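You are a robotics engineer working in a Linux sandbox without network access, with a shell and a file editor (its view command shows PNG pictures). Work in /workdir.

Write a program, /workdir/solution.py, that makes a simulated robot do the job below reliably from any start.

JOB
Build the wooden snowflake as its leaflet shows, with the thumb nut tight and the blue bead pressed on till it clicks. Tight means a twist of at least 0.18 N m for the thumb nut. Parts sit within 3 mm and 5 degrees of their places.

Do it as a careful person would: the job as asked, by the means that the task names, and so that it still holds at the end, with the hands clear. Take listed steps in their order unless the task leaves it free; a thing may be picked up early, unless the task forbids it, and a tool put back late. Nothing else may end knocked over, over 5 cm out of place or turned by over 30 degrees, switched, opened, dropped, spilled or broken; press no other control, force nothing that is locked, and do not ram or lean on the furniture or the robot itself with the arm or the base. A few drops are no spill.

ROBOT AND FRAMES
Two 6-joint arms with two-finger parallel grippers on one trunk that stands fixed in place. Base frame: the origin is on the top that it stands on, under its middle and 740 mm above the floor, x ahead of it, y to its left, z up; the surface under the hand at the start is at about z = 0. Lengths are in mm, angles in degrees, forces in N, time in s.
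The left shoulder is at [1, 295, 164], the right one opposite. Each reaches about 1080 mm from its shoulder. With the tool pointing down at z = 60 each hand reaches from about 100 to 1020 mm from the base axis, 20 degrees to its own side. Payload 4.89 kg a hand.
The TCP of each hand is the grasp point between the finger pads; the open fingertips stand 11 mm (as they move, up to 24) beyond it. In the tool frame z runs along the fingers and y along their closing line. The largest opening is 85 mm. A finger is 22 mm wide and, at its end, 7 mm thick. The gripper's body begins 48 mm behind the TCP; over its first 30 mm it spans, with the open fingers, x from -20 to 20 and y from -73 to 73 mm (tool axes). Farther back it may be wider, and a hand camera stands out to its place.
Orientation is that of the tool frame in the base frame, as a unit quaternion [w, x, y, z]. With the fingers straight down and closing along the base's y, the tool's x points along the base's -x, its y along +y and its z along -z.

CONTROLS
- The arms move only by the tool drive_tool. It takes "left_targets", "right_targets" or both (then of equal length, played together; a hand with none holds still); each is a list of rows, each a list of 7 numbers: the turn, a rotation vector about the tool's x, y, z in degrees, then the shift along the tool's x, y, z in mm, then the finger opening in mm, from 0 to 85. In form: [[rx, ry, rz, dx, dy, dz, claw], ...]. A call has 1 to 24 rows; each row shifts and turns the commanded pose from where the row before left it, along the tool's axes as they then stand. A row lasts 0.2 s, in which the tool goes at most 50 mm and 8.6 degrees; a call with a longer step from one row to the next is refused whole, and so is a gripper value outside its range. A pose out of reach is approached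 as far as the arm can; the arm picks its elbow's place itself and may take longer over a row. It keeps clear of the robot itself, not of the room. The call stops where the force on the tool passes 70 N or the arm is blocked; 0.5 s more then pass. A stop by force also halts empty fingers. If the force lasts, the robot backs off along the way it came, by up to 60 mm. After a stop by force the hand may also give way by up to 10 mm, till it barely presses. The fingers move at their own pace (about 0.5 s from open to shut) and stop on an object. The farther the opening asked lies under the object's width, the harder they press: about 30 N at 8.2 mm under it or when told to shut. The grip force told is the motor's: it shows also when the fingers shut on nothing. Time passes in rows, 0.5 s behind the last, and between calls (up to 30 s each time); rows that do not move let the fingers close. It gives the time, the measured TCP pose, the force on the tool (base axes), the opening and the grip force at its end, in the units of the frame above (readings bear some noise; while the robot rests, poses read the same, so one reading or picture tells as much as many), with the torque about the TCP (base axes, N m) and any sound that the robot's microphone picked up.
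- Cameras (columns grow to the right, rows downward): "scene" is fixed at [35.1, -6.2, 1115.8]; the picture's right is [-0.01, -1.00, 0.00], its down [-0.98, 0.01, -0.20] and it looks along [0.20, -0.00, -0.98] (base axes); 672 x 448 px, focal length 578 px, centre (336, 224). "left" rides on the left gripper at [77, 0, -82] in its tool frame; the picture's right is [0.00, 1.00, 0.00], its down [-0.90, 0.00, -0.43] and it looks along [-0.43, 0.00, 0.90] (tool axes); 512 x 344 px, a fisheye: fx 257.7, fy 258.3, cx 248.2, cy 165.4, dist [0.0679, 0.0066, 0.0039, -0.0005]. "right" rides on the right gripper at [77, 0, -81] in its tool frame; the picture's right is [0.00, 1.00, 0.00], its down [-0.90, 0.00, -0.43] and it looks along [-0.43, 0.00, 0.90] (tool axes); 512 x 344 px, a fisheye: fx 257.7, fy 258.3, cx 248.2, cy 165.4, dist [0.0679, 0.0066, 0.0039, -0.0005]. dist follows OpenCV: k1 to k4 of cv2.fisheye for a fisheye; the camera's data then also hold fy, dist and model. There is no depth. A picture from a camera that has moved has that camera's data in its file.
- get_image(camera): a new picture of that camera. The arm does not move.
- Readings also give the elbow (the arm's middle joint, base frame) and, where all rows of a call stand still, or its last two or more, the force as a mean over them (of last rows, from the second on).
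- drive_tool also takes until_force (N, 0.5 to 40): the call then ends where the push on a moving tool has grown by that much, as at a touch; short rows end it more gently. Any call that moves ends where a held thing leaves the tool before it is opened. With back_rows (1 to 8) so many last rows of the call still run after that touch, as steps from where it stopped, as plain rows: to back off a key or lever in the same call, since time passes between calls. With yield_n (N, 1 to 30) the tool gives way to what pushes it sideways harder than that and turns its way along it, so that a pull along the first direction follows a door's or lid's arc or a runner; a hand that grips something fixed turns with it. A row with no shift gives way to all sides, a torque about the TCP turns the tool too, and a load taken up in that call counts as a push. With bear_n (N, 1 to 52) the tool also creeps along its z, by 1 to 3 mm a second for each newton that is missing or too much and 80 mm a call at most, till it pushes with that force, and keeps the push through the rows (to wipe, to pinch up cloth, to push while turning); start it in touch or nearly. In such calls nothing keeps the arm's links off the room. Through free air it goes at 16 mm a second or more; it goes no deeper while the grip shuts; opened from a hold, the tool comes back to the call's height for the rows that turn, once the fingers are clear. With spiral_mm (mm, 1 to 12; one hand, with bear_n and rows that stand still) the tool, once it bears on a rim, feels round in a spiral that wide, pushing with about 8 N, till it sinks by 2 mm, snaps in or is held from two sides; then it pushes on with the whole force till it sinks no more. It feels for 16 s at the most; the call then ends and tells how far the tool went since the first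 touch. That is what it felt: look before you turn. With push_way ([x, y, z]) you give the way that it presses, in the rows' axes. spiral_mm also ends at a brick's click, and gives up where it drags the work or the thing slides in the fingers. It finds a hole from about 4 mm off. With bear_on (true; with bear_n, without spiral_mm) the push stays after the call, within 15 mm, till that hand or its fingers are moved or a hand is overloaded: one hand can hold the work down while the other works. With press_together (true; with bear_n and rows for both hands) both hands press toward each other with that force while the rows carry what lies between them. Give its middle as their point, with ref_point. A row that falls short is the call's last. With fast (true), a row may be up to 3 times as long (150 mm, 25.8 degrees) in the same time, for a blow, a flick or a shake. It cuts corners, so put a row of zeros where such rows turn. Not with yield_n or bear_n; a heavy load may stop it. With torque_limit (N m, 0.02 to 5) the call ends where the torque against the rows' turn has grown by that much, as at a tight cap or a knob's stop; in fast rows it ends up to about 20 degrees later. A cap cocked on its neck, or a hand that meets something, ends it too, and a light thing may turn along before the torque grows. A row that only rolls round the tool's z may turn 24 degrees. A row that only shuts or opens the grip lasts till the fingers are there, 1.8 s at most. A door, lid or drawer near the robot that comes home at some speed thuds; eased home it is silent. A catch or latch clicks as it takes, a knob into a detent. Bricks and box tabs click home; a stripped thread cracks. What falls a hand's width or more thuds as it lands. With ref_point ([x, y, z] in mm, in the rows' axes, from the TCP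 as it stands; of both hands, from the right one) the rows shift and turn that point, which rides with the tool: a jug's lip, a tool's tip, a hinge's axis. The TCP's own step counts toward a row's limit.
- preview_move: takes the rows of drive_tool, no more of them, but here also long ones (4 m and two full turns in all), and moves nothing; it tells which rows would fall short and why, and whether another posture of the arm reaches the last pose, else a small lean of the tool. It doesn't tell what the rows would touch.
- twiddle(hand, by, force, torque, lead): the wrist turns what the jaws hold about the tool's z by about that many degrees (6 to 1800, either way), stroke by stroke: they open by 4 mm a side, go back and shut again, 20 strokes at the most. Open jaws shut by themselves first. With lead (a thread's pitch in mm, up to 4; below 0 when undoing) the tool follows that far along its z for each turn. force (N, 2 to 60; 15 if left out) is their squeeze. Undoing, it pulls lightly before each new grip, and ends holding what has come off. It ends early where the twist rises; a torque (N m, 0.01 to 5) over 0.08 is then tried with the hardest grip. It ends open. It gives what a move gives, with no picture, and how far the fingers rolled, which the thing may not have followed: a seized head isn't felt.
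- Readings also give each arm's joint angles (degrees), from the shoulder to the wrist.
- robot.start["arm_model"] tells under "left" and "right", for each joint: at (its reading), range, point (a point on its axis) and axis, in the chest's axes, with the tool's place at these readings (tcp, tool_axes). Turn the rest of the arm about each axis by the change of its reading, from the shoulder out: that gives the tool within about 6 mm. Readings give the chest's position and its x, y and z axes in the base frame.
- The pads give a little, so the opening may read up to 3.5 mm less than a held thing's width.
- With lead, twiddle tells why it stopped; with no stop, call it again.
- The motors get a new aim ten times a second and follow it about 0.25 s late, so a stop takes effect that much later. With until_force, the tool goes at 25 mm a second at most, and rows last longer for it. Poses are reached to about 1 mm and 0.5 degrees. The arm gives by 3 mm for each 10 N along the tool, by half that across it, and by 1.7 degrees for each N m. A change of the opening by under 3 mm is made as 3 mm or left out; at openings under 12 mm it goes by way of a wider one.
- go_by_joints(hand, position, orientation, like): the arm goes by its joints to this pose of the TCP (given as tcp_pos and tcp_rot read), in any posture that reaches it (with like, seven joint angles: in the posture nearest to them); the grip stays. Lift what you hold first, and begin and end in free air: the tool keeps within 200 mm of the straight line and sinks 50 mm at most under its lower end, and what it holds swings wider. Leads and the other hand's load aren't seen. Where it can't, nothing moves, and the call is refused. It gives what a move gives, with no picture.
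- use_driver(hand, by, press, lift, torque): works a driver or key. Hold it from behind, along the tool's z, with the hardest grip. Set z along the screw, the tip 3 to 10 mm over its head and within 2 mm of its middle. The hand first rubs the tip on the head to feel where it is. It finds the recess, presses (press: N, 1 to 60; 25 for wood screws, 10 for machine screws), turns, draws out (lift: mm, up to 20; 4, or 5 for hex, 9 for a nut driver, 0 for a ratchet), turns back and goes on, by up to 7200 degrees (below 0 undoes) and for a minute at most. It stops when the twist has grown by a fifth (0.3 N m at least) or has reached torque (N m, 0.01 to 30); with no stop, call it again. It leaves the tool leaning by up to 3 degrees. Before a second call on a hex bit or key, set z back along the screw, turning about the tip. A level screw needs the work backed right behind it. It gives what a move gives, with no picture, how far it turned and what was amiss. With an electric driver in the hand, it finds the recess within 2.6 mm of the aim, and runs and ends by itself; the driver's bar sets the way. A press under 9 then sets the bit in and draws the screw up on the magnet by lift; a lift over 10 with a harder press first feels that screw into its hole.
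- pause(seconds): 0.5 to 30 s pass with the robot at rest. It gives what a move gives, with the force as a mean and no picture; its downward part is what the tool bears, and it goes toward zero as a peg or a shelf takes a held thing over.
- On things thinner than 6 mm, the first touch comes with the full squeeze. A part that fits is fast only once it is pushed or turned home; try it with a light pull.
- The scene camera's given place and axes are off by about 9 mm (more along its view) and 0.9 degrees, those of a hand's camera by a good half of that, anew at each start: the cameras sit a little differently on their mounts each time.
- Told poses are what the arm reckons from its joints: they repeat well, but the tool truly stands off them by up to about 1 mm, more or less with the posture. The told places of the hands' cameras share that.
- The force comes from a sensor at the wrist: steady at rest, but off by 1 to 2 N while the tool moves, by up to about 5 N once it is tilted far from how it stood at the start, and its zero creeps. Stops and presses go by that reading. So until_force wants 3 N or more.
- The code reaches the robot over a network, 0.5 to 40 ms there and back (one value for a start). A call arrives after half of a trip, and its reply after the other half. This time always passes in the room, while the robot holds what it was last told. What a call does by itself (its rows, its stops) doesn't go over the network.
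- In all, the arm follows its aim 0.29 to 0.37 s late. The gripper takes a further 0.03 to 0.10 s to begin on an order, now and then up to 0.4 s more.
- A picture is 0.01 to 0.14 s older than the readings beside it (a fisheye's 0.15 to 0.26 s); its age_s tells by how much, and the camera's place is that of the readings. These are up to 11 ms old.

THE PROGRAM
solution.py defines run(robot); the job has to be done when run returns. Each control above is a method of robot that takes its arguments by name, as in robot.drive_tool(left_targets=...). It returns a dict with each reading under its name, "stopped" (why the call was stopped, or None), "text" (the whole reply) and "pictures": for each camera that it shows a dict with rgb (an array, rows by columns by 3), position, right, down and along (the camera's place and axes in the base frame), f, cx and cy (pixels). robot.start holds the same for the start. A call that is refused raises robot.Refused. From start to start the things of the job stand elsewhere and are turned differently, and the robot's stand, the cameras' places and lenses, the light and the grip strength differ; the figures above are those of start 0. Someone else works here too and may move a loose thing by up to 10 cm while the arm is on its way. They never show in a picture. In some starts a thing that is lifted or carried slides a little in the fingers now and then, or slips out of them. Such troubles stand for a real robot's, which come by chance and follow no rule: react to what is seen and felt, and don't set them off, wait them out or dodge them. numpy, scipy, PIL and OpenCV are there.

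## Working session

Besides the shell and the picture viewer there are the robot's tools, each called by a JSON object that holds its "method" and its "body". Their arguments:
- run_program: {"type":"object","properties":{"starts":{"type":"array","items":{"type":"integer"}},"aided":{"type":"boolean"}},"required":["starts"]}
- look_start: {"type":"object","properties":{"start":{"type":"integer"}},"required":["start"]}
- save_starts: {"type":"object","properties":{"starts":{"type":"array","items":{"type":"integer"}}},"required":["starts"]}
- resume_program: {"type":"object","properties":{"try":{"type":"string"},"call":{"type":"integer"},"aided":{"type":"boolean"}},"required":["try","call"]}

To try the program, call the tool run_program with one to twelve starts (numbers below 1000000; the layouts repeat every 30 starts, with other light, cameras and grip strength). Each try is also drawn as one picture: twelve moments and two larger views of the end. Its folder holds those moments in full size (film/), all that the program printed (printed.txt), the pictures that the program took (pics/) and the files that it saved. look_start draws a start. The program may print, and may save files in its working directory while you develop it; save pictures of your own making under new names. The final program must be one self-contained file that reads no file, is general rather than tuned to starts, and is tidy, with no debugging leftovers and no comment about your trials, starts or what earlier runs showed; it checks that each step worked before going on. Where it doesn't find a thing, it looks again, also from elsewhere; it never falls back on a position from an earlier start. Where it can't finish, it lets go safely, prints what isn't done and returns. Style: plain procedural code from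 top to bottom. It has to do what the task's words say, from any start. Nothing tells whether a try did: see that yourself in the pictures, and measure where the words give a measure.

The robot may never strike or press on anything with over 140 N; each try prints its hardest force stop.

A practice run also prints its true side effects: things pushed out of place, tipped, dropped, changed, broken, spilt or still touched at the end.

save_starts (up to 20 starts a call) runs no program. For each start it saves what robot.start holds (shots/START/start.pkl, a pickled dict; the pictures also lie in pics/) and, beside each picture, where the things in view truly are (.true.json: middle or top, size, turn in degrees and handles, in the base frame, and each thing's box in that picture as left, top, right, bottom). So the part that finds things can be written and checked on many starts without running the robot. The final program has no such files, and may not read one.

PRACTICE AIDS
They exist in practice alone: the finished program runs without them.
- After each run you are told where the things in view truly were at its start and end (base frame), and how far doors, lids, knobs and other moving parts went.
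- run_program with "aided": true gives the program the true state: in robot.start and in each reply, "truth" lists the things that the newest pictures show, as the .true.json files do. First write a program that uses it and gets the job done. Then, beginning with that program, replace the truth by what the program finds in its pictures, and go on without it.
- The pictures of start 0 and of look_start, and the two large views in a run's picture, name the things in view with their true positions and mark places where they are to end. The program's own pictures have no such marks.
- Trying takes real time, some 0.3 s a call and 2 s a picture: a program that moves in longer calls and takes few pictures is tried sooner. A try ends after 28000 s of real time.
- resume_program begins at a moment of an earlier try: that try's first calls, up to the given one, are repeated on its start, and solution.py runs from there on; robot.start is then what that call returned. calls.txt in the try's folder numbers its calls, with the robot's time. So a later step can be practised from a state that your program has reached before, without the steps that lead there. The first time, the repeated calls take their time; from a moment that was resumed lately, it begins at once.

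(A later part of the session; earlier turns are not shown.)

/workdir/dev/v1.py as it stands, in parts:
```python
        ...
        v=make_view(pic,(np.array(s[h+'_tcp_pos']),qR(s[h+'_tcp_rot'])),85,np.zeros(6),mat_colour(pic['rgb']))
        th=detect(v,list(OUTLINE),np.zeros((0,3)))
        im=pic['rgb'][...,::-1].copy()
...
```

```bash
cd /workdir && cat src/p5*.py src/p6*.py
```

```text
# ---------------------------------------------------------------- choosing grips and places

# Where a part may be taken: along its axis, how wide it is there, how high the fingertips stay,
# and the turns of the tool against the part. The first of each kind, unturned, is the one to fit it with.
GRIPS = {
    "hub": [(0, 6, 28, range(0, 360, 20))],
    "long": [(-5.8, 35.5, 1.5, (0, 180)), (46, 24.5, 1.5, (0, 180)), (-44, 10, 1.5, (0, 180))],
    "short": [(27.5, 19.5, 2.0, (0, 180)), (0, 15.6, 1.5, (0, 180)), (-28, 9, 1.5, (0, 180)),
              (0, 74.7, 1.5, (90, 270))],
    "cover": [(0, 34, 6.0, range(0, 360, 20))],
    "nut": [(0, 27.5, 2.5, range(0, 360, 20))],
    "bead": [(0, 18, 1.5, range(0, 360, 20))],
}
SQUEEZE = 9.0
HOVER = 30.0    # how far outside its pocket an arm is held to be measured


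def grip_choices(kind, upright):
    """Grips as tool poses in the part's own frame, with the opening to come in with and a cost."""
    choices = []
    for number, (along, width, floor, turns) in enumerate(GRIPS[kind]):
        sideways = (0, -14, 14) if width < 20 and not SYMMETRY[kind] == 45 else (0,)
        for twist, lean, tilt, play in itertools.product(turns, (0, -15, 15, -30, 30, -42, 42), sideways, (14, 7)):
            fitting = lean == tilt == 0 and (SYMMETRY[kind] != 360 or number == twist == 0)
            if (upright and not fitting) or width + play > 85 or (kind == "bead" and tilt):
                continue
            axes = tool_down(twist) @ turn([0, lean, 0]) @ turn([tilt, 0, 0])
            drop = np.abs(axes[2]) @ [11, (width + play) / 2 + 7 * bool(tilt), 0]
            tips = np.array([along, 0, floor + drop]) + point(axes[:, 0]) * lean / 5.5
            choices.append({"position": tips - fingertip(width) * axes[:, 2], "axes": axes, "width": width,
                            "open": width + play, "along": along,
                            "cost": abs(lean) * 4 + abs(tilt) * 25 + 40 * number + 60 * (play < 10)})
    return choices


def grip_pose(grip, pose):
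    """The hand's pose for a grip on a part at this pose, or at many."""
    pose = np.asarray(pose, float)
    spin = turn(pose[..., 2:3] * UP)
    return point(pose) + spin @ grip["position"], spin @ grip["axes"]


def finger_discs(position, axes, width):
    """Where the fingers come down, as far up as they can meet a part."""
    balls = np.array([(x, side * (width / 2 + 4), fingertip(width) - z, 4.5)
                      for side in (-1, 1) for x in (-7.5, 0, 7.5) for z in (0, 14)])
    return on_tool(position, axes, balls)[..., [0, 1, 3]]


def approach_room(hand, position, axes, width, others):
    """The least room left while the open hand comes down to these poses among the discs of other parts."""
    return np.minimum.reduce([clearance(hand, position, axes, width), clearance(hand, position + 40 * UP, axes, width),
                              gap(finger_discs(position, axes, width), others) - 1.5])


def best_grips(thing, hands, fitting):
    """The grips that can be had on this part, cheapest first: cost, hand, grip."""
    grips = grip_choices(thing["kind"], fitting)
    stacked = {key: np.array([grip[key] for grip in grips]) for key in ("position", "axes", "open")}
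    spin = turn(thing["pose"][2] * UP)
    positions, axes = point(thing["pose"]) + stacked["position"] @ spin.T, spin @ stacked["axes"]
    others, options = footprints(thing), []
    for hand, width in itertools.product(hands, set(stacked["open"])):
        chosen = np.flatnonzero(stacked["open"] == width)
        room = approach_room(hand, positions[chosen], axes[chosen], width, others)
        costs = effort(hand, positions[chosen], axes[chosen]) + 15 * np.maximum(8 - room, 0)
        options += [(cost + grips[i]["cost"] + state["random"].uniform(0, 60 * state["tries"]), hand, grips[i])
                    for i, free, cost in zip(chosen, room, costs) if free > 0]
    return sorted(options, key=lambda option: option[0])


def served(hand, hubs):
    """For the hub at each of these poses, which pockets the hand can fill."""
    answers = []
    for pocket in range(16):
        grip = grip_choices(pocket_kind(pocket), True)[0]
        seat, hover = (grip_pose(grip, pocket_pose(hubs, pocket, out)) for out in (0, HOVER))
        answers.append(np.minimum(clearance(hand, *seat, grip["open"]),
                                  clearance(hand, hover[0] + CARRY * UP, hover[1], grip["open"])) > 2)
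    return np.stack(answers, -1)


def choose_site():
    """Where to build: where the hub lies if there is room and both hands reach, else the handiest such place."""
    hub = things("hub")[0]
    places = grid(np.arange(200, 430, 25.0), np.arange(-250, 251, 25.0), 0).reshape(-1, 3) + hub["pose"][2] * UP
    places = np.vstack([hub["pose"], places])
    rim = point(places, 0)[:, None] + point(circle(FLAKE_RADIUS, 24), 6)
    rim = np.concatenate([rim, 0 * rim[..., :1]], -1)
    free = np.minimum(room_gap(rim).min(-1), gap(rim, np.vstack([MAST, pedestal("left"), pedestal("right")])))
    left, right = (served(hand, places) for hand in HANDS)
    crowd = sum(gap(np.c_[places[:, :2], np.full(len(places), FLAKE_RADIUS + 10)][:, None], footprint(t)) < 0
                for t in state["things"] if t is not hub)
    cost = (20 * np.maximum(12 - free, 0) + 100 * (~(left | right)).sum(1) + crowd + apart(places, hub["pose"]) / 200
            + np.maximum(14 - left.sum(1), 0) + np.maximum(14 - right.sum(1), 0))
    cost[0] -= 3
    return places[np.argmin(cost)]


def spare_places(thing, hands, site):
    """Free poses for a part, off the building site, where one of these hands can take it to fit it; best first."""
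    kind, rng = thing["kind"], state["random"]
    cells = MAP[state["mat"] & (MAP[..., 0] > 60) & (apart(MAP, site) < 560)]
    poses = cells[rng.integers(len(cells), size=4000)] + rng.uniform(0, 360, (4000, 1)) * UP
    flat = discs(kind, poses)
    bare = ndimage.distance_transform_edt(state["mat"]) * CELL
    bare = ndimage.map_coordinates(bare, [(flat[..., 0] - MAP_X[0]) / CELL, (flat[..., 1] - MAP_Y[0]) / CELL], order=1)
    free = np.minimum((bare - flat[..., 2]).min(-1) + 5, gap(flat, np.vstack([footprints(), [[*site[:2], FLAKE_RADIUS]]])))
    poses, free = poses[free > 20][:700], free[free > 20][:700]
    grip = grip_choices(kind, True)[0]
    room = np.max([clearance(hand, *grip_pose(grip, poses), 85.0) for hand in hands], 0)
    cost = apart(poses, thing["pose"]) + apart(poses, site) / 2 + 6 * np.maximum(45 - np.minimum(free, room), 0)
    cost += np.abs(wrap(poses[:, 2] - thing["pose"][2])) / 2
    return poses[room > 10][np.argsort(cost[room > 10])]


# ---------------------------------------------------------------- taking and putting down

def holding(hand, width):
    return abs(opening(hand) - width + 0.8) < 3.2 and reading(hand, "gripper_force") > 6


def held_pose():
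    """The held part's pose and its height above the table, from the hand's readings."""
    held = state["held"]
    position, axes = measured(held["hand"])
    yaw = bearing((axes @ held["axes"].T)[:, 0])
    origin = position - turn(yaw * UP) @ held["position"]
    return np.array([*origin[:2], yaw]), origin[2]


def note_grip(pose, height):
    """Records how the hand stands to the held part, which is at this pose and height."""
    held, back = state["held"], turn(-pose[2] * UP)
    position, axes = measured(held["hand"])
    held["position"], held["axes"] = back @ (position - point(pose, height)), back @ axes


def carrying_pose(pose, height):
    position, axes = grip_pose(state["held"], pose)
    return position + height * UP, axes


def take(hand, thing, grip):
    """Has a close look at the part, grips it and lifts it."""
    kind, target = thing["kind"], point(thing["pose"], FACE[thing["kind"]])
    position, axes = grip_pose(grip, thing["pose"])
    width = max(grip["open"], 65)
    stances = [viewing_pose(hand, target, axes, 180)[0], position + 60 * UP, position + 110 * UP]
    stances = [p for p in stances if p[2] > position[2] + 35 and clearance(hand, p, axes, width) > 0]
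    if stances:
        travel(hand, (stances[0], axes), width)
    seen = observe(look(hand) if stances else view_of(hand, target, 220))
    seen = [t for t in seen if t["kind"] == kind and apart(t["pose"], thing["pose"]) < 12]
    if not seen:
        forget(thing)
        raise Setback(f"the {kind} part is not where it was")
    pose, period = seen[0]["pose"].copy(), SYMMETRY[kind]
    pose[2] = thing["pose"][2] + (wrap(pose[2] - thing["pose"][2], period) if period else 0)
    thing = min(things(kind), key=lambda t: apart(t["pose"], pose))
    position, axes = grip_pose(grip, pose)
    if approach_room(hand, position, axes, grip["open"], footprints(thing)) < -1:
        raise Setback(f"no room for this grip on the {kind} part")

    above = position + CARRY * UP, axes
    if not stances:
        travel(hand, above, grip["open"])
    settle(hand, above, grip["open"])
    if not lower_to(hand, position[2], 9):
        raise Setback(f"the fingers met something beside the {kind} part")
    if abs(measured(hand)[0][2] - position[2]) > 0.7:
        shift(hand, (position[2] - measured(hand)[0][2]) * UP)
    set_fingers(hand, grip["width"] - SQUEEZE)
    if not holding(hand, grip["width"]):
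        set_fingers(hand, grip["open"])
        raise Setback(f"the fingers missed the {kind} part")

    state["things"] = [t for t in state["things"] if t is not thing]
    state["held"] = {**grip, "hand": hand, "kind": kind}
    position, axes = measured(hand)
    closing = unit(point(axes[:, 1]))
    pose += closing * (closing @ (position + fingertip(grip["width"]) * axes[:, 2] - point(pose)))
    note_grip(pose, 0.0)
    if not shift(hand, CARRY * UP, step=15) or not holding(hand, grip["width"]):
        raise Setback(f"the {kind} part slipped out")


def let_go(width=None):
    """Opens the fingers and draws the hand up."""
    held, state["held"] = state["held"], None
    set_fingers(held["hand"], width or held["open"])
    shift(held["hand"], 42 * UP)


def put_down(pose):
    held = state["held"]
    travel(held["hand"], carrying_pose(pose, CARRY))
    if not holding(held["hand"], held["width"]):
        raise Setback(f"the {held['kind']} part slipped out")
    lower_to(held["hand"], carrying_pose(pose, 0.3)[0][2], 8)
    state["things"].append({"kind": held["kind"], "pose": held_pose()[0], "distance": 400})
    let_go()


def first_fit(hand, grip, poses):
    """The first of these poses at which the hand can put a part down with this grip."""
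    room = approach_room(hand, *grip_pose(grip, poses), grip["open"], footprints())
    return poses[np.argmax(room > 5)] if np.any(room > 5) else None


def move_aside(thing, hands, site):
    """Moves a part to a free place where one of these hands can take it well; tells whether there was a way."""
    places = spare_places(thing, hands, site)
    for _, hand, grip in best_grips(thing, HANDS, False)[:40]:
        if first_fit(hand, grip, places) is not None:
            take(hand, thing, grip)
            put_aside(hands, site)
            return True
    return False


def put_aside(hands, site):
    held = state["held"]
    place = first_fit(held["hand"], held, spare_places({**held, "pose": held_pose()[0]}, hands, site))
    if place is None:
        raise Setback(f"no free place for the {held['kind']} part")
    put_down(place)


def recover():
    """After a setback: sets down what is still held, notes what was lost, and gets the hands into free air."""
    held = state["held"]
    for hand in HANDS:
        if not held and reading(hand, "gripper_force") > 6:
            set_fingers(hand, opening(hand) + 8)
        rise = 25 + CARRY - measured(hand)[0][2] + (0 if held and held["hand"] == hand else 15)
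        if things("hub") and apart(measured(hand)[0], hub_pose()) < 25:
            rise = 32 + STUD_TOP + 10 - measured(hand)[0][2]
        if rise > 3:
            shift(hand, rise * UP, step=15)
    if held and holding(held["hand"], held["width"]):
        put_aside(HANDS, state["site"])
    elif held:
        forget({**held, "pose": held_pose()[0]})
        let_go()


def attempt(step, *arguments):
    """Repeats a step till it reports that it is done, recovering from setbacks."""
    state["tries"], troubled = 0, False
    for _ in range(40):
        try:
            if troubled:
                recover()
            troubled = False
            if step(*arguments) is not False:
                return
        except Setback as setback:
            state["tries"], troubled = state["tries"] + 1, True
            print(f"{step.__name__}: {setback}")
            if state["tries"] >= 12:
                break
    raise Setback(f"{step.__name__} does not succeed")


# ---------------------------------------------------------------- the building site

def clear_site():
    """Does one thing towards having the hub on the site with nothing else around; tells whether that is so now."""
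    search("hub")
    if state["astray"]:
        find_flake(nearest_hand())
    hub = things("hub")[0]
    if state["filled"] or apart(hub["pose"], state["site"]) < 12:
        state["site"] = hub["pose"]
    site = state["site"]
    ground = np.array([[*site[:2], FLAKE_RADIUS + 8]])
    if len(state["filled"]) == 16:
        return True
    crowd = [t for t in state["things"] if t is not hub and gap(footprint(t), ground) < 0]
    if crowd:
        if not any(move_aside(thing, HANDS, site) for thing in crowd):
            raise Setback("the site cannot be cleared")
        return False
    if site is hub["pose"]:
        return True
    for _, hand, grip in best_grips(hub, HANDS, True):
        if clearance(hand, *grip_pose(grip, site), grip["open"]) > 5:
            take(hand, hub, grip)
            put_down(site)
            return False
    raise Setback("the hub cannot be moved")


def uncovered(view, kind, pose, cover):
    """Which contour points of a part lie clear of an outline in the picture."""
    pixels = project(view, posed(CONTOUR[kind][0], [*pose, FACE[kind], 0, 0]))
    return np.array([cover is None or cv2.pointPolygonTest(cover, tuple(p), True) < -6 for p in pixels])


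def track_hub(view, cover=None):
    """Measures the hub anew, roughly by its arms, then by its rim and its empty pockets.

    cover is the outline, in the picture, of something that hides a part of it.
    """
    hub = things("hub")[0]
    pose, reaches = hub["pose"], (7, 5, 3, 2, 1.5)
    if len(state["filled"]) > 8:
        keep = np.isin(POCKET_OF, list(state["filled"])) & uncovered(view, "flake", pose, cover)
        pose, reaches = fit_outline(view, "flake", pose, keep=keep, reaches=(8, 7, 5, 4))[0][:3], (3, 2, 1.5)
    keep = uncovered(view, "hub", pose, cover)
    for pocket in state["filled"]:
        local = CONTOUR["hub"][0] @ turn(22.5 * pocket * UP)
        keep &= (local[:, 0] < 0) | (np.abs(local[:, 1]) > (7.5 if pocket % 2 else 9.5))
    full, visible, fitting = fit_outline(view, "hub", pose, keep=keep, reaches=reaches)
    state["astray"] = visible * keep.sum() < 20 or fitting < 0.7
    if state["astray"]:
        raise Setback("the hub is not where it was")
    hub["pose"] = full[:3] if len(state["filled"]) < 14 else np.r_[full[:2], pose[2]]


def find_flake(hand, roll=None):
    """Looks from above for the hub with what is fitted to it, wherever it may have been pushed."""
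    hub = things("hub")[0]
    view = view_of(hand, point(hub["pose"], 12), 270 + 15 * state["tries"], roll)
    outlines = [OUTLINE["hub"]] + [laid(OUTLINE[pocket_kind(k)], pocket_pose(0 * UP, k, PLAY)) for k in state["filled"]]
    found = match(view, "hub", hub["pose"] - 300, hub["pose"] + 300, 2.0, outlines)
    if not found:
        raise Setback("the snowflake is not in view")
    pose = found[0][1]
    alike = [k for k in range(0, 16, 2) if {(pocket + k) % 16 for pocket in state["filled"]} == state["filled"]]
    pose[2] = hub["pose"][2] + wrap(pose[2] - hub["pose"][2], 360 / len(alike))
    hub["pose"] = pose
    track_hub(view)
    observe(view)
    return view


def nearest_hand():
    """The hand to look at the hub with: the one in use, and the other after each setback."""
    hand = min(HANDS, key=lambda hand: apart(state["aim"][hand][0], hub_pose()))
    return other(hand) if state["tries"] % 3 == 2 else hand


# ---------------------------------------------------------------- the arms of the snowflake

TENON = {"long": -45.0, "short": -28.0}    # the tenon's middle along the arm
TOUCH = 10.0    # an arm held this high has its tenon on the hub's face


def measure_held(view):
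    """Fits the held arm in the picture; returns its full pose, or None if it has shifted badly."""
    held = state["held"]
    pose, height = held_pose()
    points, normals = CONTOUR[held["kind"]]
    keep = points[:, 0] < held["position"][0] - 8
    keep &= (normals[:, 0] > -0.9) | (held["kind"] == "long")    # the short arm's end blurs into its side
    fits = [fit_outline(view, held["kind"], pose, height + 12, 1.5, keep, (*wide, 4, 2.5, 1.5, 1.5))
            for wide in ((), (8, 6))]
    full, visible, fitting = max(fits, key=lambda fit: fit[2])
    good = visible > 0.5 and fitting > 0.7 and abs(full[3] - 12 - height) < 2.5 and np.abs(full[4:]).max() < 3
    return full if good else None


def line_up(hand, pose):
    """Trims the hand's pose till the held arm's tenon stands over its place in this pose."""
    along, across = heading(pose[2]), heading(pose[2] + 90)
    tenon = TENON[state["held"]["kind"]]
    lever = state["held"]["position"][0] - tenon
    for _ in range(6):
        now = held_pose()[0]
        error = point(pose) + tenon * along - point(now) - tenon * heading(now[2])
        twist = wrap(pose[2] - now[2])
        position, axes = state["aim"][hand]
        if abs(error @ along) > 0.9 or abs(error @ across) > 0.65 or abs(twist) > 0.9:
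            glide(hand, (position + point(pose) - point(now), turn(twist * UP) @ axes))
        elif abs(error @ across) > 0.22:
            glide(hand, (position, turn(-np.degrees(error @ across / lever) * UP) @ axes))
        else:
            return


def seat_arm(hand, pocket):
    """Lowers the held arm into the pocket and lets go once the picture shows it lying level."""
    kind = pocket_kind(pocket)
    travel(hand, carrying_pose(pocket_pose(hub_pose(), pocket, HOVER), CARRY))
    view = look(hand)
    full = measure_held(view)
    if full is None:
        raise Setback("the arm has shifted in the fingers")
    note_grip(full[:3], held_pose()[1])
    shape = project(view, posed(point(OUTLINE[kind]), full))
    track_hub(view, shape.astype(np.float32))
    observe(view)
    place = pocket_pose(hub_pose(), pocket, PLAY)
    if gap(discs(kind, place), footprints(things("hub")[0])) < 3:
        raise Setback("something lies in the arm's place")

    glide(hand, carrying_pose(place, TOUCH + 3.5))
    line_up(hand, place)
    lower_to(hand, carrying_pose(place, 0.3)[0][2], 6)
    view = look(hand)
    pose, height = held_pose()
    keep = outside_hub(kind) & (CONTOUR[kind][0][:, 0] < state["held"]["position"][0] - 8)
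    full, visible, fitting = fit_outline(view, kind, pose, height + 12, keep=keep, reaches=(4, 2.5, 1.5))
    if height > 2.5 or fitting < 0.7 or apart(full, pose) > 1.8:
        raise Setback("the arm did not drop into its pocket")
    shift(hand, -max((point(pose) - point(place)) @ heading(place[2]) + PLAY - 0.1, 0) * heading(place[2]))
    state["filled"].add(pocket)
    state["loose"][kind] -= 1
    state["loose"]["hub"] = 0
    let_go(state["held"]["width"] + (12 if kind == "long" else 5))


def fit_arm(kind):
    """Does one thing towards fitting one more arm of this kind; tells whether it is fitted now."""
    if not clear_site():
        return False
    search(kind)
    hub = hub_pose()
    empty = [k for k in range(16) if pocket_kind(k) == kind and k not in state["filled"]]
    reach = {hand: served(hand, hub) for hand in HANDS}
    hands = [hand for hand in HANDS if reach[hand][empty].any()]
    options = []
    for thing in things(kind):
        for (cost, hand, grip), pocket in itertools.product(best_grips(thing, hands, True), empty):
            if reach[hand][pocket]:
                start, end = grip_pose(grip, thing["pose"]), grip_pose(grip, pocket_pose(hub, pocket))
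                cost += max(apart(start[0], end[0]) / 4, 1.2 * abs(wrist_roll(hand, *start) - wrist_roll(hand, *end)))
                options.append((cost - 150 * (not reach[other(hand)][pocket]), hand, thing, grip, pocket))
    if not options:
        if not hands or not any(move_aside(thing, hands, hub) for thing in things(kind)):
            raise Setback(f"no {kind} arm can be reached")
        return False
    _, hand, thing, grip, pocket = min(options, key=lambda option: option[0])
    take(hand, thing, grip)
    seat_arm(hand, pocket)
    return True
```

```bash
cd /workdir && cat src/p7*.py src/p8*.py dev/x4.py dev/dbg.py; cat mk.sh dev/ed.py
```

```text
def arm_poses():
    """Where the fitted arms lie, by their pockets, from as many views as it takes."""
    poses, hand = {}, nearest_hand()
    for roll in (None, -90, 90, 0):
        view = find_flake(hand, roll)
        for pocket in state["filled"] - set(poses):
            kind = pocket_kind(pocket)
            full, visible, fitting = fit_outline(view, kind, pocket_pose(hub_pose(), pocket, PLAY),
                                                 keep=outside_hub(kind), reaches=(5, 4, 3, 2, 1.5))
            if visible > 0.8 and fitting > 0.8:
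                poses[pocket] = full[:3]
        if len(poses) == len(state["filled"]):
            return poses
    raise Setback("an arm is not seen in its pocket")


def head_grips(kind):
    return [grip for grip in grip_choices(kind, False)
            if grip["along"] > 20 and grip["open"] < grip["width"] + 10 and abs(grip["axes"][2, 1]) < 0.1]


def straddle(hand, grip, pose):
    """Sets the open fingers down on both sides of a fitted arm's head."""
    position, axes = grip_pose(grip, pose)
    travel(hand, (position + (CARRY + 5) * UP, axes), grip["open"])
    settle(hand, (position + 16 * UP, axes))
    if not lower_to(hand, position[2], 7):
        raise Setback("the fingers came down on an arm")


def true_up():
    """Pushes home the fitted arms that have crept outwards; tells whether there were none."""
    poses = arm_poses()
    errors = {pocket: point(pocket_pose(hub_pose(), pocket)) - point(pose) for pocket, pose in poses.items()}
    crept = [pocket for pocket, error in errors.items() if -error @ heading(poses[pocket][2]) > 1.6]
    for pocket in crept:
        options = []
        for hand, grip in itertools.product(HANDS, head_grips(pocket_kind(pocket))):
            pose = grip_pose(grip, poses[pocket])
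            if approach_room(hand, *pose, grip["open"], footprints(things("hub")[0])) > 0:
                options.append((effort(hand, *pose) + grip["cost"], hand, grip))
        if not options:
            raise Setback("an arm that has crept out cannot be reached")
        _, hand, grip = min(options, key=lambda option: option[0])
        outward = heading(poses[pocket][2])
        straddle(hand, grip, poses[pocket])
        set_fingers(hand, grip["width"] - 4)
        shift(hand, (errors[pocket] @ outward) * outward)
        set_fingers(hand, grip["open"])
        shift(hand, 42 * UP)
    return not crept


# ---------------------------------------------------------------- cover, nut and bead

ABOVE_STUD = STUD_TOP + 8
TOP = {"cover": 16, "nut": 12, "bead": 18}
TIGHT = 0.29    # N m: well over what is asked, well under where the fingers slip


def stud_poses(hand, grip):
    """The poses over the stud at which this hand can both look and set a round part on, handiest first."""
    poses = point(hub_pose()) + np.arange(0, 360, 10.0)[:, None] * UP
    positions, axes = grip_pose(grip, poses)
    room = np.minimum(clearance(hand, positions + 12 * UP, axes, 85.0),
                      clearance(hand, positions + ABOVE_STUD * UP - 45 * axes[..., 0], axes, grip["open"]))
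    cost = effort(hand, positions, axes) + 15 * np.maximum(15 - room, 0)
    return poses[room > 2][np.argsort(cost[room > 2])]


def fetch(kind):
    """Does one thing towards holding this round part ready for the stud; returns the hand once it does."""
    if not clear_site():
        return None
    search(kind)
    thing = min(things(kind), key=lambda t: apart(t["pose"], hub_pose()))
    hands = [hand for hand in HANDS if len(stud_poses(hand, grip_choices(kind, True)[0]))]
    options = best_grips(thing, hands, True)
    if not options:
        if not hands or not move_aside(thing, hands, hub_pose()):
            raise Setback(f"the {kind} cannot be reached")
        return None
    _, hand, grip = options[0]
    take(hand, thing, grip)
    return hand


def hold_over_stud(hand):
    """Checks the held round part and the hub in one picture, and brings the part to just above the stud."""
    kind = state["held"]["kind"]
    yaw = stud_poses(hand, state["held"])[0][2]
    position, axes = carrying_pose([*hub_pose()[:2], yaw], ABOVE_STUD)
    travel(hand, (position - 45 * axes[:, 0], axes))
    view = look(hand)
    pose, height = held_pose()
    if kind == "bead":
        full, _, fitting = fit_bead(view, pose, height)
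    else:
        full, _, fitting = fit_outline(view, "hole", pose, height + TOP[kind], reaches=(6, 4, 2.5, 2))
    if fitting < 0.6 or apart(full, pose) > 2:
        raise Setback(f"the {kind} has shifted in the fingers")
    note_grip(np.r_[full[:2], pose[2]], height)
    shape = project(view, posed(point(OUTLINE[kind]), [*pose, height + FACE[kind], 0, 0]))
    track_hub(view, shape.astype(np.float32))
    settle(hand, carrying_pose([*hub_pose()[:2], yaw], STUD_TOP + 4), tolerance=0.6)
    if not holding(hand, state["held"]["width"]):
        raise Setback(f"the {kind} slipped out")


def sink(hand, height, force):
    """Lowers the held part to this height, or till it resists; returns the height it got to."""
    lower_to(hand, measured(hand)[0][2] - held_pose()[1] + height, force)
    return held_pose()[1]


def thread_on(kind, rest):
    """Does one thing towards having the cover or the nut on the stud; tells whether it is there now."""
    hand = fetch(kind)
    if not hand:
        return False
    hold_over_stud(hand)
    if sink(hand, rest, 6) > STUD_TOP - 4:
        drive(hand, [state["aim"][hand]] * 3, bear_n=8, spiral_mm=4)
        if held_pose()[1] > STUD_TOP - 2 or sink(hand, rest, 6) > rest + 6:
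            raise Setback(f"the {kind} does not go over the stud")
    state["loose"][kind] = 0
    let_go()
    return True


def turning_poses(hand, angles, height):
    """The hand upright over the stud, rolled clockwise by these angles from the middle of the wrist's range."""
    return as_poses(hand, np.array([[*hub_pose()[:2], height, 0, 0, 2 * SIDE[hand] * angle] for angle in angles]))


def choose_hold():
    """The hand to turn the nut and its stroke, and the pocket and grip by which the other stops the snowflake."""
    angles, options = np.arange(-150, 151, 15.0), []
    for hand, pocket, grip in itertools.product(HANDS, range(0, 16, 2), head_grips("long")):
        pose = grip_pose(grip, pocket_pose(hub_pose(), pocket, PLAY))
        room = approach_room(other(hand), *pose, grip["open"], footprints(things("hub")[0]))
        if room > 2:
            free = np.minimum(*(clearance(hand, *turning_poses(hand, angles, z), 45.0, pose) for z in (54, 100)))
            for stroke, in ndimage.find_objects(ndimage.label(free > 5)[0]):
                worth = np.ptp(angles[stroke]) + 4 * min(room, 15) + 4 * min(np.median(free[stroke]), 50)
                worth -= grip["cost"] / 4 + state["random"].uniform(0, 60 * state["tries"])
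                options.append((worth, hand, angles[stroke][[0, -1]], pocket, grip))
    options = [option for option in options if np.ptp(option[2]) >= 90]
    if not options:
        raise Setback("the hands cannot both work at the snowflake")
    return max(options, key=lambda option: option[0])[1:]


def wrist_angle(hand):
    return SIDE[hand] * wrist_roll(hand, *state["aim"][hand])


def roll_to(hand, angle, step, **options):
    """Rolls the tool on the spot to this clockwise angle of the wrist."""
    (position, axes), by = state["aim"][hand], angle - wrist_angle(hand)
    angles = np.linspace(0, by, int(abs(by) / step) + 2)[1:]
    return drive(hand, [(position, axes @ turn(a * UP)) for a in angles], **options)


def turn_nut(hand, stroke):
    """One stroke on the nut, from open fingers to open fingers; tells whether the nut is tight.

    The fingers bear down a little, which keeps the hub from riding about and shaking its arms loose.
    """
    width, height = GRIPS["nut"][0][1], 57.5
    roll_to(hand, stroke[0], 20)
    positions, axes = turning_poses(hand, stroke[:1], height)
    settle(hand, (positions[0], axes[0]), tolerance=0.7)
    pause()
    idle = reading(hand, "moment")[2]
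    set_fingers(hand, width - SQUEEZE)
    if not holding(hand, width):
        raise Setback("the fingers missed the nut")
    if not state["snug"]:
        shift(hand, -3 * UP)
        state["snug"] = not roll_to(hand, stroke[1], 10, torque_limit=0.1)
    twist = 0
    while state["snug"] and twist < TIGHT and wrist_angle(hand) < stroke[1]:
        position, axes = state["aim"][hand]
        drive(hand, [(position, axes @ turn(2.5 * UP))] * 4)
        twist = reading(hand, "moment")[2] - idle
        state["slack turns"] = 0 if twist > 0.1 else state["slack turns"] + 1
        state["snug"] = state["slack turns"] % 14 < 13
    shift(hand, (measured(hand)[0][2] - state["aim"][hand][0][2]) * UP, width + 12)
    return twist >= TIGHT


def tighten_nut():
    """Screws the nut down by a few strokes, with the other hand as a stop; tells whether it is tight."""
    if not true_up():
        return False
    hand, stroke, pocket, grip = choose_hold()
    find_flake(other(hand))
    straddle(other(hand), grip, pocket_pose(hub_pose(), pocket, PLAY))
    (high,), (axes,) = turning_poses(hand, stroke[:1], 100)
    follow(hand, (high, axes), 60)
    track_hub(look(hand))
    settle(hand, (point(hub_pose(), 80), axes), GRIPS["nut"][0][1] + 12)
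    if not lower_to(hand, 57.5, 7):
        raise Setback("the fingers came down on the nut")
    tight = any(turn_nut(hand, stroke) for _ in range(int(1300 / np.ptp(stroke))))
    shift(hand, 45 * UP)
    park(hand)
    shift(other(hand), 42 * UP)
    return tight


# ---------------------------------------------------------------- the job

def begin(robot):
    start = robot.start
    state.update({"robot": robot, "reply": start, "random": np.random.default_rng(0), "held": None, "tries": 0,
                  "things": [], "loose": dict(COUNT), "filled": set(), "astray": False, "snug": False, "slack turns": 0,
                  "views": [], "first views": [],
                  "mat": np.zeros(MAP.shape[:2], bool), "wanted": np.ones(MAP.shape[:2])})
    for name in ("aim", "width", "mount", "colour", "camera", "parking"):
        state[name] = {}
    for hand in HANDS:
        picture, (position, axes) = start["pictures"][hand], measured(hand)
        state["aim"][hand], state["width"][hand] = (position, axes), 85.0
        state["mount"][hand], state["colour"][hand] = np.zeros(6), mat_colour(picture["rgb"])
        view = make_view(picture, (position, axes), opening(hand), np.zeros(6), state["colour"][hand])
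        state["camera"][hand] = (view["position"] - position) @ axes, axes.T @ view["axes"]
        state["first views"].append({**view, "hand": hand})
    survey()


def run(robot):
    begin(robot)
    for hand in HANDS:
        attempt(calibrate, hand)
    survey()
    attempt(search, *COUNT)
    state["site"] = choose_site()
    for kind in ("long", "short"):
        for _ in range(8):
            attempt(fit_arm, kind)
    attempt(true_up)
    attempt(thread_on, "cover", 12)
    attempt(thread_on, "nut", 32)
    attempt(tighten_nut)
    attempt(true_up)

_run = run
def run(robot):
    _run(robot)
    def bead():
        hand = fetch("bead")
        if not hand: return False
        look(hand)
        hold_over_stud(hand)
        sink(hand, 38, 5)
        look(hand)
        if int(robot.start['left_tcp_pos'][1]) % 2:
            drive(hand, [state["aim"][hand]] * 3, bear_n=45, spiral_mm=4); _show(hand, 'spiral')
        else:
            for k in range(24):
                shift(hand, -UP); _show(hand, 'down %.1f' % held_pose()[1])
                if reading(hand, 'ft_force')[2] > 45: break
            shift(hand, (measured(hand)[0][2] - state["aim"][hand][0][2]) * UP)
        look(hand)
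        state["loose"]["bead"] = 0
        let_go()
        look(hand)
        set_fingers(hand, 0)
        lower_to(hand, 70, 6); _show(hand, 'top')
        drive(hand, [state["aim"][hand]] * 10, bear_n=48); _show(hand, 'pressed')
        shift(hand, 30 * UP)
    attempt(bead)
    attempt(true_up)


# ======================= development aids
import sys, pickle, time as _time
np.set_printoptions(precision=2, suppress=True, linewidth=200)
_log = open('log.txt', 'w')
def log(*a):
    print(f"[{state['reply']['t']:.0f}]", *a, file=_log, flush=True)
_pics = [0]
def _wrap(name, show):
    f = globals()[name]
    def g(*a, **k):
        r = f(*a, **k); show(r, *a, **k); return r
    g.__name__ = name; globals()[name] = g
_mv = make_view
def make_view(picture, pose, width, mount, colour):
    v = _mv(picture, pose, width, mount, colour); _pics[0] += 1; v['n'] = _pics[0]
    p = {k: x for k, x in picture.items() if k != 'rgb'}
    pickle.dump(dict(p, jpg=cv2.imencode('.png', picture['rgb'][..., ::-1])[1], pose=pose, width=width, mount=mount, colour=colour,
                     things=state['things'], held=state['held'], filled=state['filled']), open(f'v{_pics[0]}.pkl', 'wb'))
    return v
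_wrap('observe', lambda r, v: log('obs', v['n'], v['hand'], v['position'].round(), 'seen', ''.join(t['kind'][0] for t in r), 'list', ''.join(sorted(t['kind'][0] for t in state['things']))))
_wrap('calibrate', lambda r, h: log('calib', h, state['mount'][h], hub_pose()))
_wrap('choose_site', lambda r: log('site', r, hub_pose(), state['room']))
_wrap('take', lambda r, h, t, g: log('took', h, t['kind'], t['pose'], 'cost', g['cost'], 'w', opening(h), reading(h, 'gripper_force'), state['held']['position']))
_wrap('put_down', lambda r, p: log('put', p))
_wrap('plan', lambda r, h, g, w: len(r) > 2 and log('plan', h, len(r), r[:, :3].round().tolist()))
_wrap('track_hub', lambda r, v, *a: log('hub', v['n'], hub_pose()))
_fo = fit_outline
def fit_outline(view, kind, pose, height=None, slack=1e-3, keep=None, reaches=(5, 3, 2, 1.5)):
    r = _fo(view, kind, pose, height, slack, keep, reaches)
    if kind == "hole": keep = np.ones(1)
    if keep is not None and sys._getframe(1).f_code.co_name != "arm_poses":
        d = (point(r[0]) - point(pose)) @ turn(pose[2] * UP)
        log('  fit', view['n'], kind, 'd', d[:2], round(r[0][2] - pose[2], 2), 'z', round(r[0][3] - (height or 12), 2), r[0][4:], 'vis', round(r[1], 2), 'fit', round(r[2], 2), keep.sum())
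    return r
_lu = line_up
def line_up(hand, pose):
    t = state['reply']['t']; _lu(hand, pose); now = held_pose()[0]; te = TENON[state['held']['kind']]
    log('  lineup', round(state['reply']['t'] - t, 1), ((point(now) + te * heading(now[2]) - point(pose) - te * heading(pose[2])) @ turn(pose[2] * UP))[:2], round(wrap(now[2] - pose[2]), 2))
_wrap('seat_arm', lambda r, h, k: log('SEATED', h, k))
_dr = drive
def drive(hand, poses, width=None, **o):
    r = _dr(hand, poses, width, **o)
    x = [l[:200] for l in state['reply']['text'].split('\n') if not l.startswith(('left_', 'right_', 'chest', 't:')) and 'joints allow' not in l]
    if x or not r: log('  drive', hand, measured(hand)[0], reading(hand, 'ft_force'), x)
    return r
_print = print
def print(*a, **k):
    if 'file' not in k: log('!!', *a); _print(f"[{state['reply']['t']:.0f}]", *a)
    else: _print(*a, **k)

import zlib
def dump_state(*a):
    d = {k: v for k, v in state.items() if k not in ('robot', 'reply', 'views', 'first views')}
    open(f"s{state['reply']['t']:07.1f}.pkz", 'wb').write(zlib.compress(pickle.dumps(d)))
_wrap('attempt', dump_state)
def restore(robot, blob):
    import base64
    state.update(pickle.loads(zlib.decompress(base64.b64decode(blob))))
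    state.update({'robot': robot, 'reply': robot.start, 'views': [], 'first views': []})
def _show(hand, tag): log('  '+tag, hand, wrist_roll(hand, *measured(hand)).round(1), opening(hand), measured(hand)[0], reading(hand, 'ft_force'), reading(hand, 'moment')[2], reading(other(hand), 'ft_force'))
_wrap('turn_nut', lambda r, h, s: _show(h, f'stroke {r} {state["snug"]}'))
_wrap('choose_hold', lambda r: log('hold', r[0], r[1], r[2], r[3]['cost']))
_wrap('sink', lambda r, h, z, f: _show(h, f'sink {r:.1f} {held_pose()[0][:2] - hub_pose()[:2]}'))
def _radii(r):
    log('RAD', hub_pose(), ' '.join('%.1f/%.1f' % tuple(((point(r[k]) - point(pocket_pose(hub_pose(), k))) @ turn(r[k][2] * UP))[:2]) for k in sorted(r)))
_wrap('arm_poses', _radii)
_fb = fit_bead
def fit_bead(view, pose, base=0.0):
    r = _fb(view, pose, base)
    if base: log('  bead', view['n'], r[0][:2] - pose[:2], r[1:])
    return r
_dr2 = drive
def drive(hand, poses, width=None, **o):
    r = _dr2(hand, poses, width, **o)
    if state.get('snug') and len(poses) == 4 and reading(hand, 'gripper_force') > 6 and measured(hand)[0][2] > 45: _show(hand, 'step')
    return r
#!/bin/bash
cd /workdir; cat src/p[1-8].py "$@" > solution.py; python -m py_compile solution.py
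def sub(path, old, new, count=1):
    s=open(path).read(); assert old in s, (path, old); open(path,'w').write(s.replace(old,new,count))
p1,p2,p3,p4,p5,p6,p7,p8=[f'/workdir/src/p{i}.py' for i in range(1,9)]
```

```bash
cd /workdir && sed -i 's/list(OUTLINE)/list(COUNT)/' dev/v1.py && ./mk.sh dev/dbg.py dev/x4.py && nproc && ls
```

```text
2
__pycache__
dev
mk.sh
pics
runs
shots
solution.py
src
start0
truth_list.py
```

{"method": "run_program", "body": {"starts": [1,3,4,6]}}

```text
start 1: the program ran to its end; ended at 1215 s after 827 calls; force stops 0; side effects: none; picture: runs/018_start1/film.png
truly, at the start (base frame, mm): snowflake hub middle [290.0, -103.0, 25.0], turned 92.0 degrees; long snowflake arm middle [132.0, 15.0, 6.0], turned -40.0 degrees; short snowflake arm middle [281.0, -514.0, 6.0], turned 14.0 degrees; long snowflake arm middle [282.0, 35.0, 6.0], turned 20.0 degrees; short snowflake arm middle [186.0, -297.0, 6.0], turned 141.0 degrees; long snowflake arm middle [306.0, 205.0, 6.0], turned -11.0 degrees; short snowflake arm middle [283.0, -286.0, 6.0], turned 12.0 degrees; long snowflake arm middle [155.0, 207.0, 6.0], turned 109.0 degrees; short snowflake arm middle [347.0, -368.0, 6.0], turned 169.0 degrees; long snowflake arm middle [472.0, -266.0, 6.0], turned -64.0 degrees; short snowflake arm middle [445.0, -624.0, 6.0], turned -153.0 degrees; long snowflake arm middle [428.0, 66.0, 6.0], turned 4.0 degrees; short snowflake arm middle [168.0, -618.0, 6.0], turned 56.0 degrees; long snowflake arm middle [448.0, -45.0, 6.0], turned 60.0 degrees; short snowflake arm middle [262.0, -202.0, 6.0], turned 3.0 degrees; long snowflake arm middle [521.0, 182.0, 6.0], turned 126.0 degrees
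truly, at the end (base frame, mm): snowflake hub middle [292.0, -100.0, 25.0], turned 88.0 degrees; long snowflake arm middle [199.0, -97.0, 6.0], turned 178.0 degrees; short snowflake arm middle [216.0, -67.0, 6.0], turned 157.0 degrees; long snowflake arm middle [361.0, -37.0, 6.0], turned 43.0 degrees; short snowflake arm middle [262.0, -24.0, 6.0], turned 113.0 degrees; long snowflake arm middle [287.0, -196.0, 6.0], turned -93.0 degrees; short snowflake arm middle [368.0, -72.0, 6.0], turned 21.0 degrees; long snowflake arm middle [228.0, -33.0, 6.0], turned 134.0 degrees; short snowflake arm middle [366.0, -135.0, 6.0], turned -27.0 degrees; long snowflake arm middle [354.0, -170.0, 6.0], turned -49.0 degrees; short snowflake arm middle [320.0, -178.0, 6.0], turned -71.0 degrees; long snowflake arm middle [385.0, -105.0, 6.0], turned -3.0 degrees; short snowflake arm middle [325.0, -26.0, 6.0], turned 68.0 degrees; long snowflake arm middle [294.0, -7.0, 6.0], turned 89.0 degrees; short snowflake arm middle [257.0, -175.0, 6.0], turned -117.0 degrees; long snowflake arm middle [223.0, -164.0, 6.0], turned -138.0 degrees
[263] fit_arm: the arm has shifted in the fingers
[374] fit_arm: the left hand was stopped on its way
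[470] fit_arm: the fingers met something beside the short part

start 3: the program ran to its end; ended at 1407 s after 962 calls; force stops 0; side effects: none; picture: runs/018_start3/film.png
truly, at the start (base frame, mm): snowflake hub middle [324.0, 77.0, 25.0], turned 177.0 degrees; long snowflake arm middle [368.0, 215.0, 6.0], turned -7.0 degrees; short snowflake arm middle [279.0, -160.0, 6.0], turned 69.0 degrees; long snowflake arm middle [197.0, 342.0, 6.0], turned -12.0 degrees; short snowflake arm middle [272.0, -356.0, 6.0], turned -12.0 degrees; long snowflake arm middle [288.0, 415.0, 6.0], turned -3.0 degrees; short snowflake arm middle [523.0, -403.0, 6.0], turned -107.0 degrees; long snowflake arm middle [156.0, 205.0, 6.0], turned -80.0 degrees; short snowflake arm middle [378.0, -272.0, 6.0], turned -74.0 degrees; long snowflake arm middle [475.0, 215.0, 6.0], turned -102.0 degrees; short snowflake arm middle [193.0, 78.0, 6.0], turned -122.0 degrees; long snowflake arm middle [365.0, 289.0, 6.0], turned -7.0 degrees; short snowflake arm middle [361.0, -162.0, 6.0], turned -167.0 degrees; long snowflake arm middle [272.0, 483.0, 6.0], turned -171.0 degrees; short snowflake arm middle [608.0, -324.0, 6.0], turned 148.0 degrees; long snowflake arm middle [556.0, 430.0, 6.0], turned -125.0 degrees
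truly, at the end (base frame, mm): snowflake hub middle [328.0, 76.0, 25.0], turned 174.0 degrees; long snowflake arm middle [401.0, 134.0, 6.0], turned 39.0 degrees; short snowflake arm middle [256.0, 115.0, 6.0], turned 151.0 degrees; long snowflake arm middle [422.0, 65.0, 6.0], turned -7.0 degrees; short snowflake arm middle [406.0, 99.0, 6.0], turned 16.0 degrees; long snowflake arm middle [337.0, 169.0, 6.0], turned 85.0 degrees; short snowflake arm middle [367.0, 148.0, 6.0], turned 62.0 degrees; long snowflake arm middle [386.0, 2.0, 6.0], turned -53.0 degrees; short snowflake arm middle [350.0, -2.0, 6.0], turned -75.0 degrees; long snowflake arm middle [235.0, 86.0, 6.0], turned 173.0 degrees; short snowflake arm middle [305.0, 155.0, 6.0], turned 106.0 degrees; long snowflake arm middle [254.0, 18.0, 6.0], turned -143.0 degrees; short snowflake arm middle [288.0, 5.0, 6.0], turned -120.0 degrees; long snowflake arm middle [268.0, 149.0, 6.0], turned 129.0 degrees; short snowflake arm middle [249.0, 53.0, 6.0], turned -165.0 degrees; long snowflake arm middle [317.0, -17.0, 6.0], turned -98.0 degrees
[480] fit_arm: the fingers missed the short part
[484] fit_arm: the short part is not where it was
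[655] fit_arm: the arm did not drop into its pocket
[682] fit_arm: the arm did not drop into its pocket
[1153] bead: the bead has shifted in the fingers
[1174] bead: the bead has shifted in the fingers
[1202] bead: the bead has shifted in the fingers

start 4: the program crashed; ended at 424 s after 269 calls; force stops 0; side effects: flake long is still touched; picture: runs/018_start4/film.png
truly, at the start (base frame, mm): snowflake hub middle [409.0, 58.0, 25.0], turned -174.0 degrees; long snowflake arm middle [121.0, 27.0, 6.0], turned 100.0 degrees; short snowflake arm middle [421.0, -373.0, 6.0], turned -35.0 degrees; long snowflake arm middle [266.0, 268.0, 6.0], turned 111.0 degrees; short snowflake arm middle [284.0, 100.0, 6.0], turned 138.0 degrees; long snowflake arm middle [223.0, 456.0, 6.0], turned 2.0 degrees; short snowflake arm middle [271.0, -68.0, 6.0], turned 99.0 degrees; long snowflake arm middle [441.0, 588.0, 6.0], turned -93.0 degrees; short snowflake arm middle [364.0, -60.0, 6.0], turned -9.0 degrees; long snowflake arm middle [415.0, 223.0, 6.0], turned 72.0 degrees; short snowflake arm middle [280.0, 26.0, 6.0], turned -179.0 degrees; long snowflake arm middle [528.0, 338.0, 6.0], turned -22.0 degrees; short snowflake arm middle [247.0, -206.0, 6.0], turned 64.0 degrees; long snowflake arm middle [76.0, 263.0, 6.0], turned 121.0 degrees; short snowflake arm middle [524.0, -404.0, 6.0], turned 59.0 degrees; long snowflake arm middle [381.0, 466.0, 6.0], turned 34.0 degrees
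truly, at the end (base frame, mm): snowflake hub middle [326.0, 27.0, 30.0], turned -173.0 degrees; long snowflake arm middle [121.0, 27.0, 6.0], turned 100.0 degrees; short snowflake arm middle [421.0, -373.0, 6.0], turned -35.0 degrees; long snowflake arm middle [403.0, 381.0, 6.0], turned 52.0 degrees; short snowflake arm middle [291.0, 114.0, 8.0], turned 118.0 degrees; long snowflake arm middle [223.0, 456.0, 6.0], turned 2.0 degrees; short snowflake arm middle [200.0, -119.0, 6.0], turned 136.0 degrees; long snowflake arm middle [441.0, 588.0, 6.0], turned -93.0 degrees; short snowflake arm middle [361.0, -269.0, 6.0], turned -34.0 degrees; long snowflake arm middle [307.0, 148.0, 37.0], turned 93.0 degrees; short snowflake arm middle [340.0, 251.0, 6.0], turned 91.0 degrees; long snowflake arm middle [172.0, 160.0, 6.0], turned -154.0 degrees; short snowflake arm middle [247.0, -206.0, 6.0], turned 64.0 degrees; long snowflake arm middle [76.0, 263.0, 6.0], turned 121.0 degrees; short snowflake arm middle [524.0, -404.0, 6.0], turned 59.0 degrees; long snowflake arm middle [381.0, 466.0, 6.0], turned 34.0 degrees
[132] fit_arm: the short part slipped out
[222] fit_arm: the hub is not where it was
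[281] fit_arm: the arm has shifted in the fingers
[302] fit_arm: the arm has shifted in the fingers
[323] fit_arm: the arm has shifted in the fingers
[343] fit_arm: the arm has shifted in the fingers
[357] fit_arm: the fingers met something beside the long part
[371] fit_arm: the arm has shifted in the fingers
[385] fit_arm: the fingers met something beside the long part
[390] fit_arm: the long part is not where it was
[404] fit_arm: the arm has shifted in the fingers
[424] fit_arm: the arm has shifted in the fingers
Traceback (most recent call last):
  File "solution.py", line 1707, in run
    _run(robot)
    ~~~~^^^^^^^
  File "solution.py", line 1620, in run
    attempt(fit_arm, kind)
    ~~~~~~~^^^^^^^^^^^^^^^
  File "solution.py", line 1638, in g
    r = f(*a, **k); show(r, *a, **k); return r
  File "solution.py", line 1201, in attempt
    raise Setback(f"{step.__name__} does not succeed")
<run_path>.Setback: fit_arm does not succeed

start 6: the program crashed; ended at 353 s after 227 calls; force stops 0; side effects: flake long is still touched; picture: runs/018_start6/film.png
truly, at the start (base frame, mm): snowflake hub middle [430.0, 18.0, 25.0], turned -29.0 degrees; long snowflake arm middle [253.0, 235.0, 6.0], turned 0.0 degrees; short snowflake arm middle [289.0, -9.0, 6.0], turned -94.0 degrees; long snowflake arm middle [212.0, 307.0, 6.0], turned 179.0 degrees; short snowflake arm middle [182.0, -207.0, 6.0], turned 143.0 degrees; long snowflake arm middle [200.0, 374.0, 6.0], turned -8.0 degrees; short snowflake arm middle [331.0, -167.0, 6.0], turned 57.0 degrees; long snowflake arm middle [184.0, 100.0, 6.0], turned -92.0 degrees; short snowflake arm middle [405.0, -316.0, 6.0], turned 28.0 degrees; long snowflake arm middle [356.0, 196.0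, 6.0], turned 99.0 degrees; short snowflake arm middle [425.0, -176.0, 6.0], turned 170.0 degrees; long snowflake arm middle [557.0, 332.0, 6.0], turned -152.0 degrees; short snowflake arm middle [271.0, -283.0, 6.0], turned 30.0 degrees; long snowflake arm middle [445.0, 191.0, 6.0], turned -113.0 degrees; short snowflake arm middle [576.0, -298.0, 6.0], turned 124.0 degrees; long snowflake arm middle [380.0, 412.0, 6.0], turned 107.0 degrees
truly, at the end (base frame, mm): snowflake hub middle [427.0, -62.0, 25.0], turned -15.0 degrees; long snowflake arm middle [253.0, 235.0, 6.0], turned 0.0 degrees; short snowflake arm middle [250.0, 42.0, 6.0], turned -110.0 degrees; long snowflake arm middle [212.0, 307.0, 6.0], turned 179.0 degrees; short snowflake arm middle [182.0, -207.0, 6.0], turned 143.0 degrees; long snowflake arm middle [200.0, 374.0, 6.0], turned -8.0 degrees; short snowflake arm middle [261.0, -170.0, 6.0], turned -59.0 degrees; long snowflake arm middle [184.0, 100.0, 6.0], turned -92.0 degrees; short snowflake arm middle [405.0, -316.0, 6.0], turned 28.0 degrees; long snowflake arm middle [379.0, 20.0, 6.0], turned 120.0 degrees; short snowflake arm middle [360.0, -250.0, 6.0], turned 128.0 degrees; long snowflake arm middle [336.0, -38.0, 6.0], turned 165.0 degrees; short snowflake arm middle [271.0, -283.0, 6.0], turned 30.0 degrees; long snowflake arm middle [445.0, 191.0, 6.0], turned -113.0 degrees; short snowflake arm middle [576.0, -298.0, 6.0], turned 124.0 degrees; long snowflake arm middle [451.0, 28.0, 6.0], turned 74.0 degrees
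[108] fit_arm: the short part is not where it was
[113] fit_arm: the short part is not where it was
[266] fit_arm: the long part is not where it was
[273] fit_arm: the fingers met something beside the long part
[282] fit_arm: the fingers met something beside the long part
[290] fit_arm: the fingers met something beside the long part
[298] fit_arm: the fingers met something beside the long part
[306] fit_arm: the fingers met something beside the long part
[315] fit_arm: the fingers met something beside the long part
[319] fit_arm: the long part is not where it was
[327] fit_arm: the fingers met something beside the long part
[336] fit_arm: the fingers met something beside the long part
[345] fit_arm: the fingers met something beside the long part
[353] fit_arm: the fingers met something beside the long part
Traceback (most recent call last):
  File "solution.py", line 1707, in run
    _run(robot)
    ~~~~^^^^^^^
  File "solution.py", line 1620, in run
    attempt(fit_arm, kind)
    ~~~~~~~^^^^^^^^^^^^^^^
  File "solution.py", line 1638, in g
    r = f(*a, **k); show(r, *a, **k); return r
  File "solution.py", line 1201, in attempt
    raise Setback(f"{step.__name__} does not succeed")
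<run_path>.Setback: fit_arm does not succeed
```

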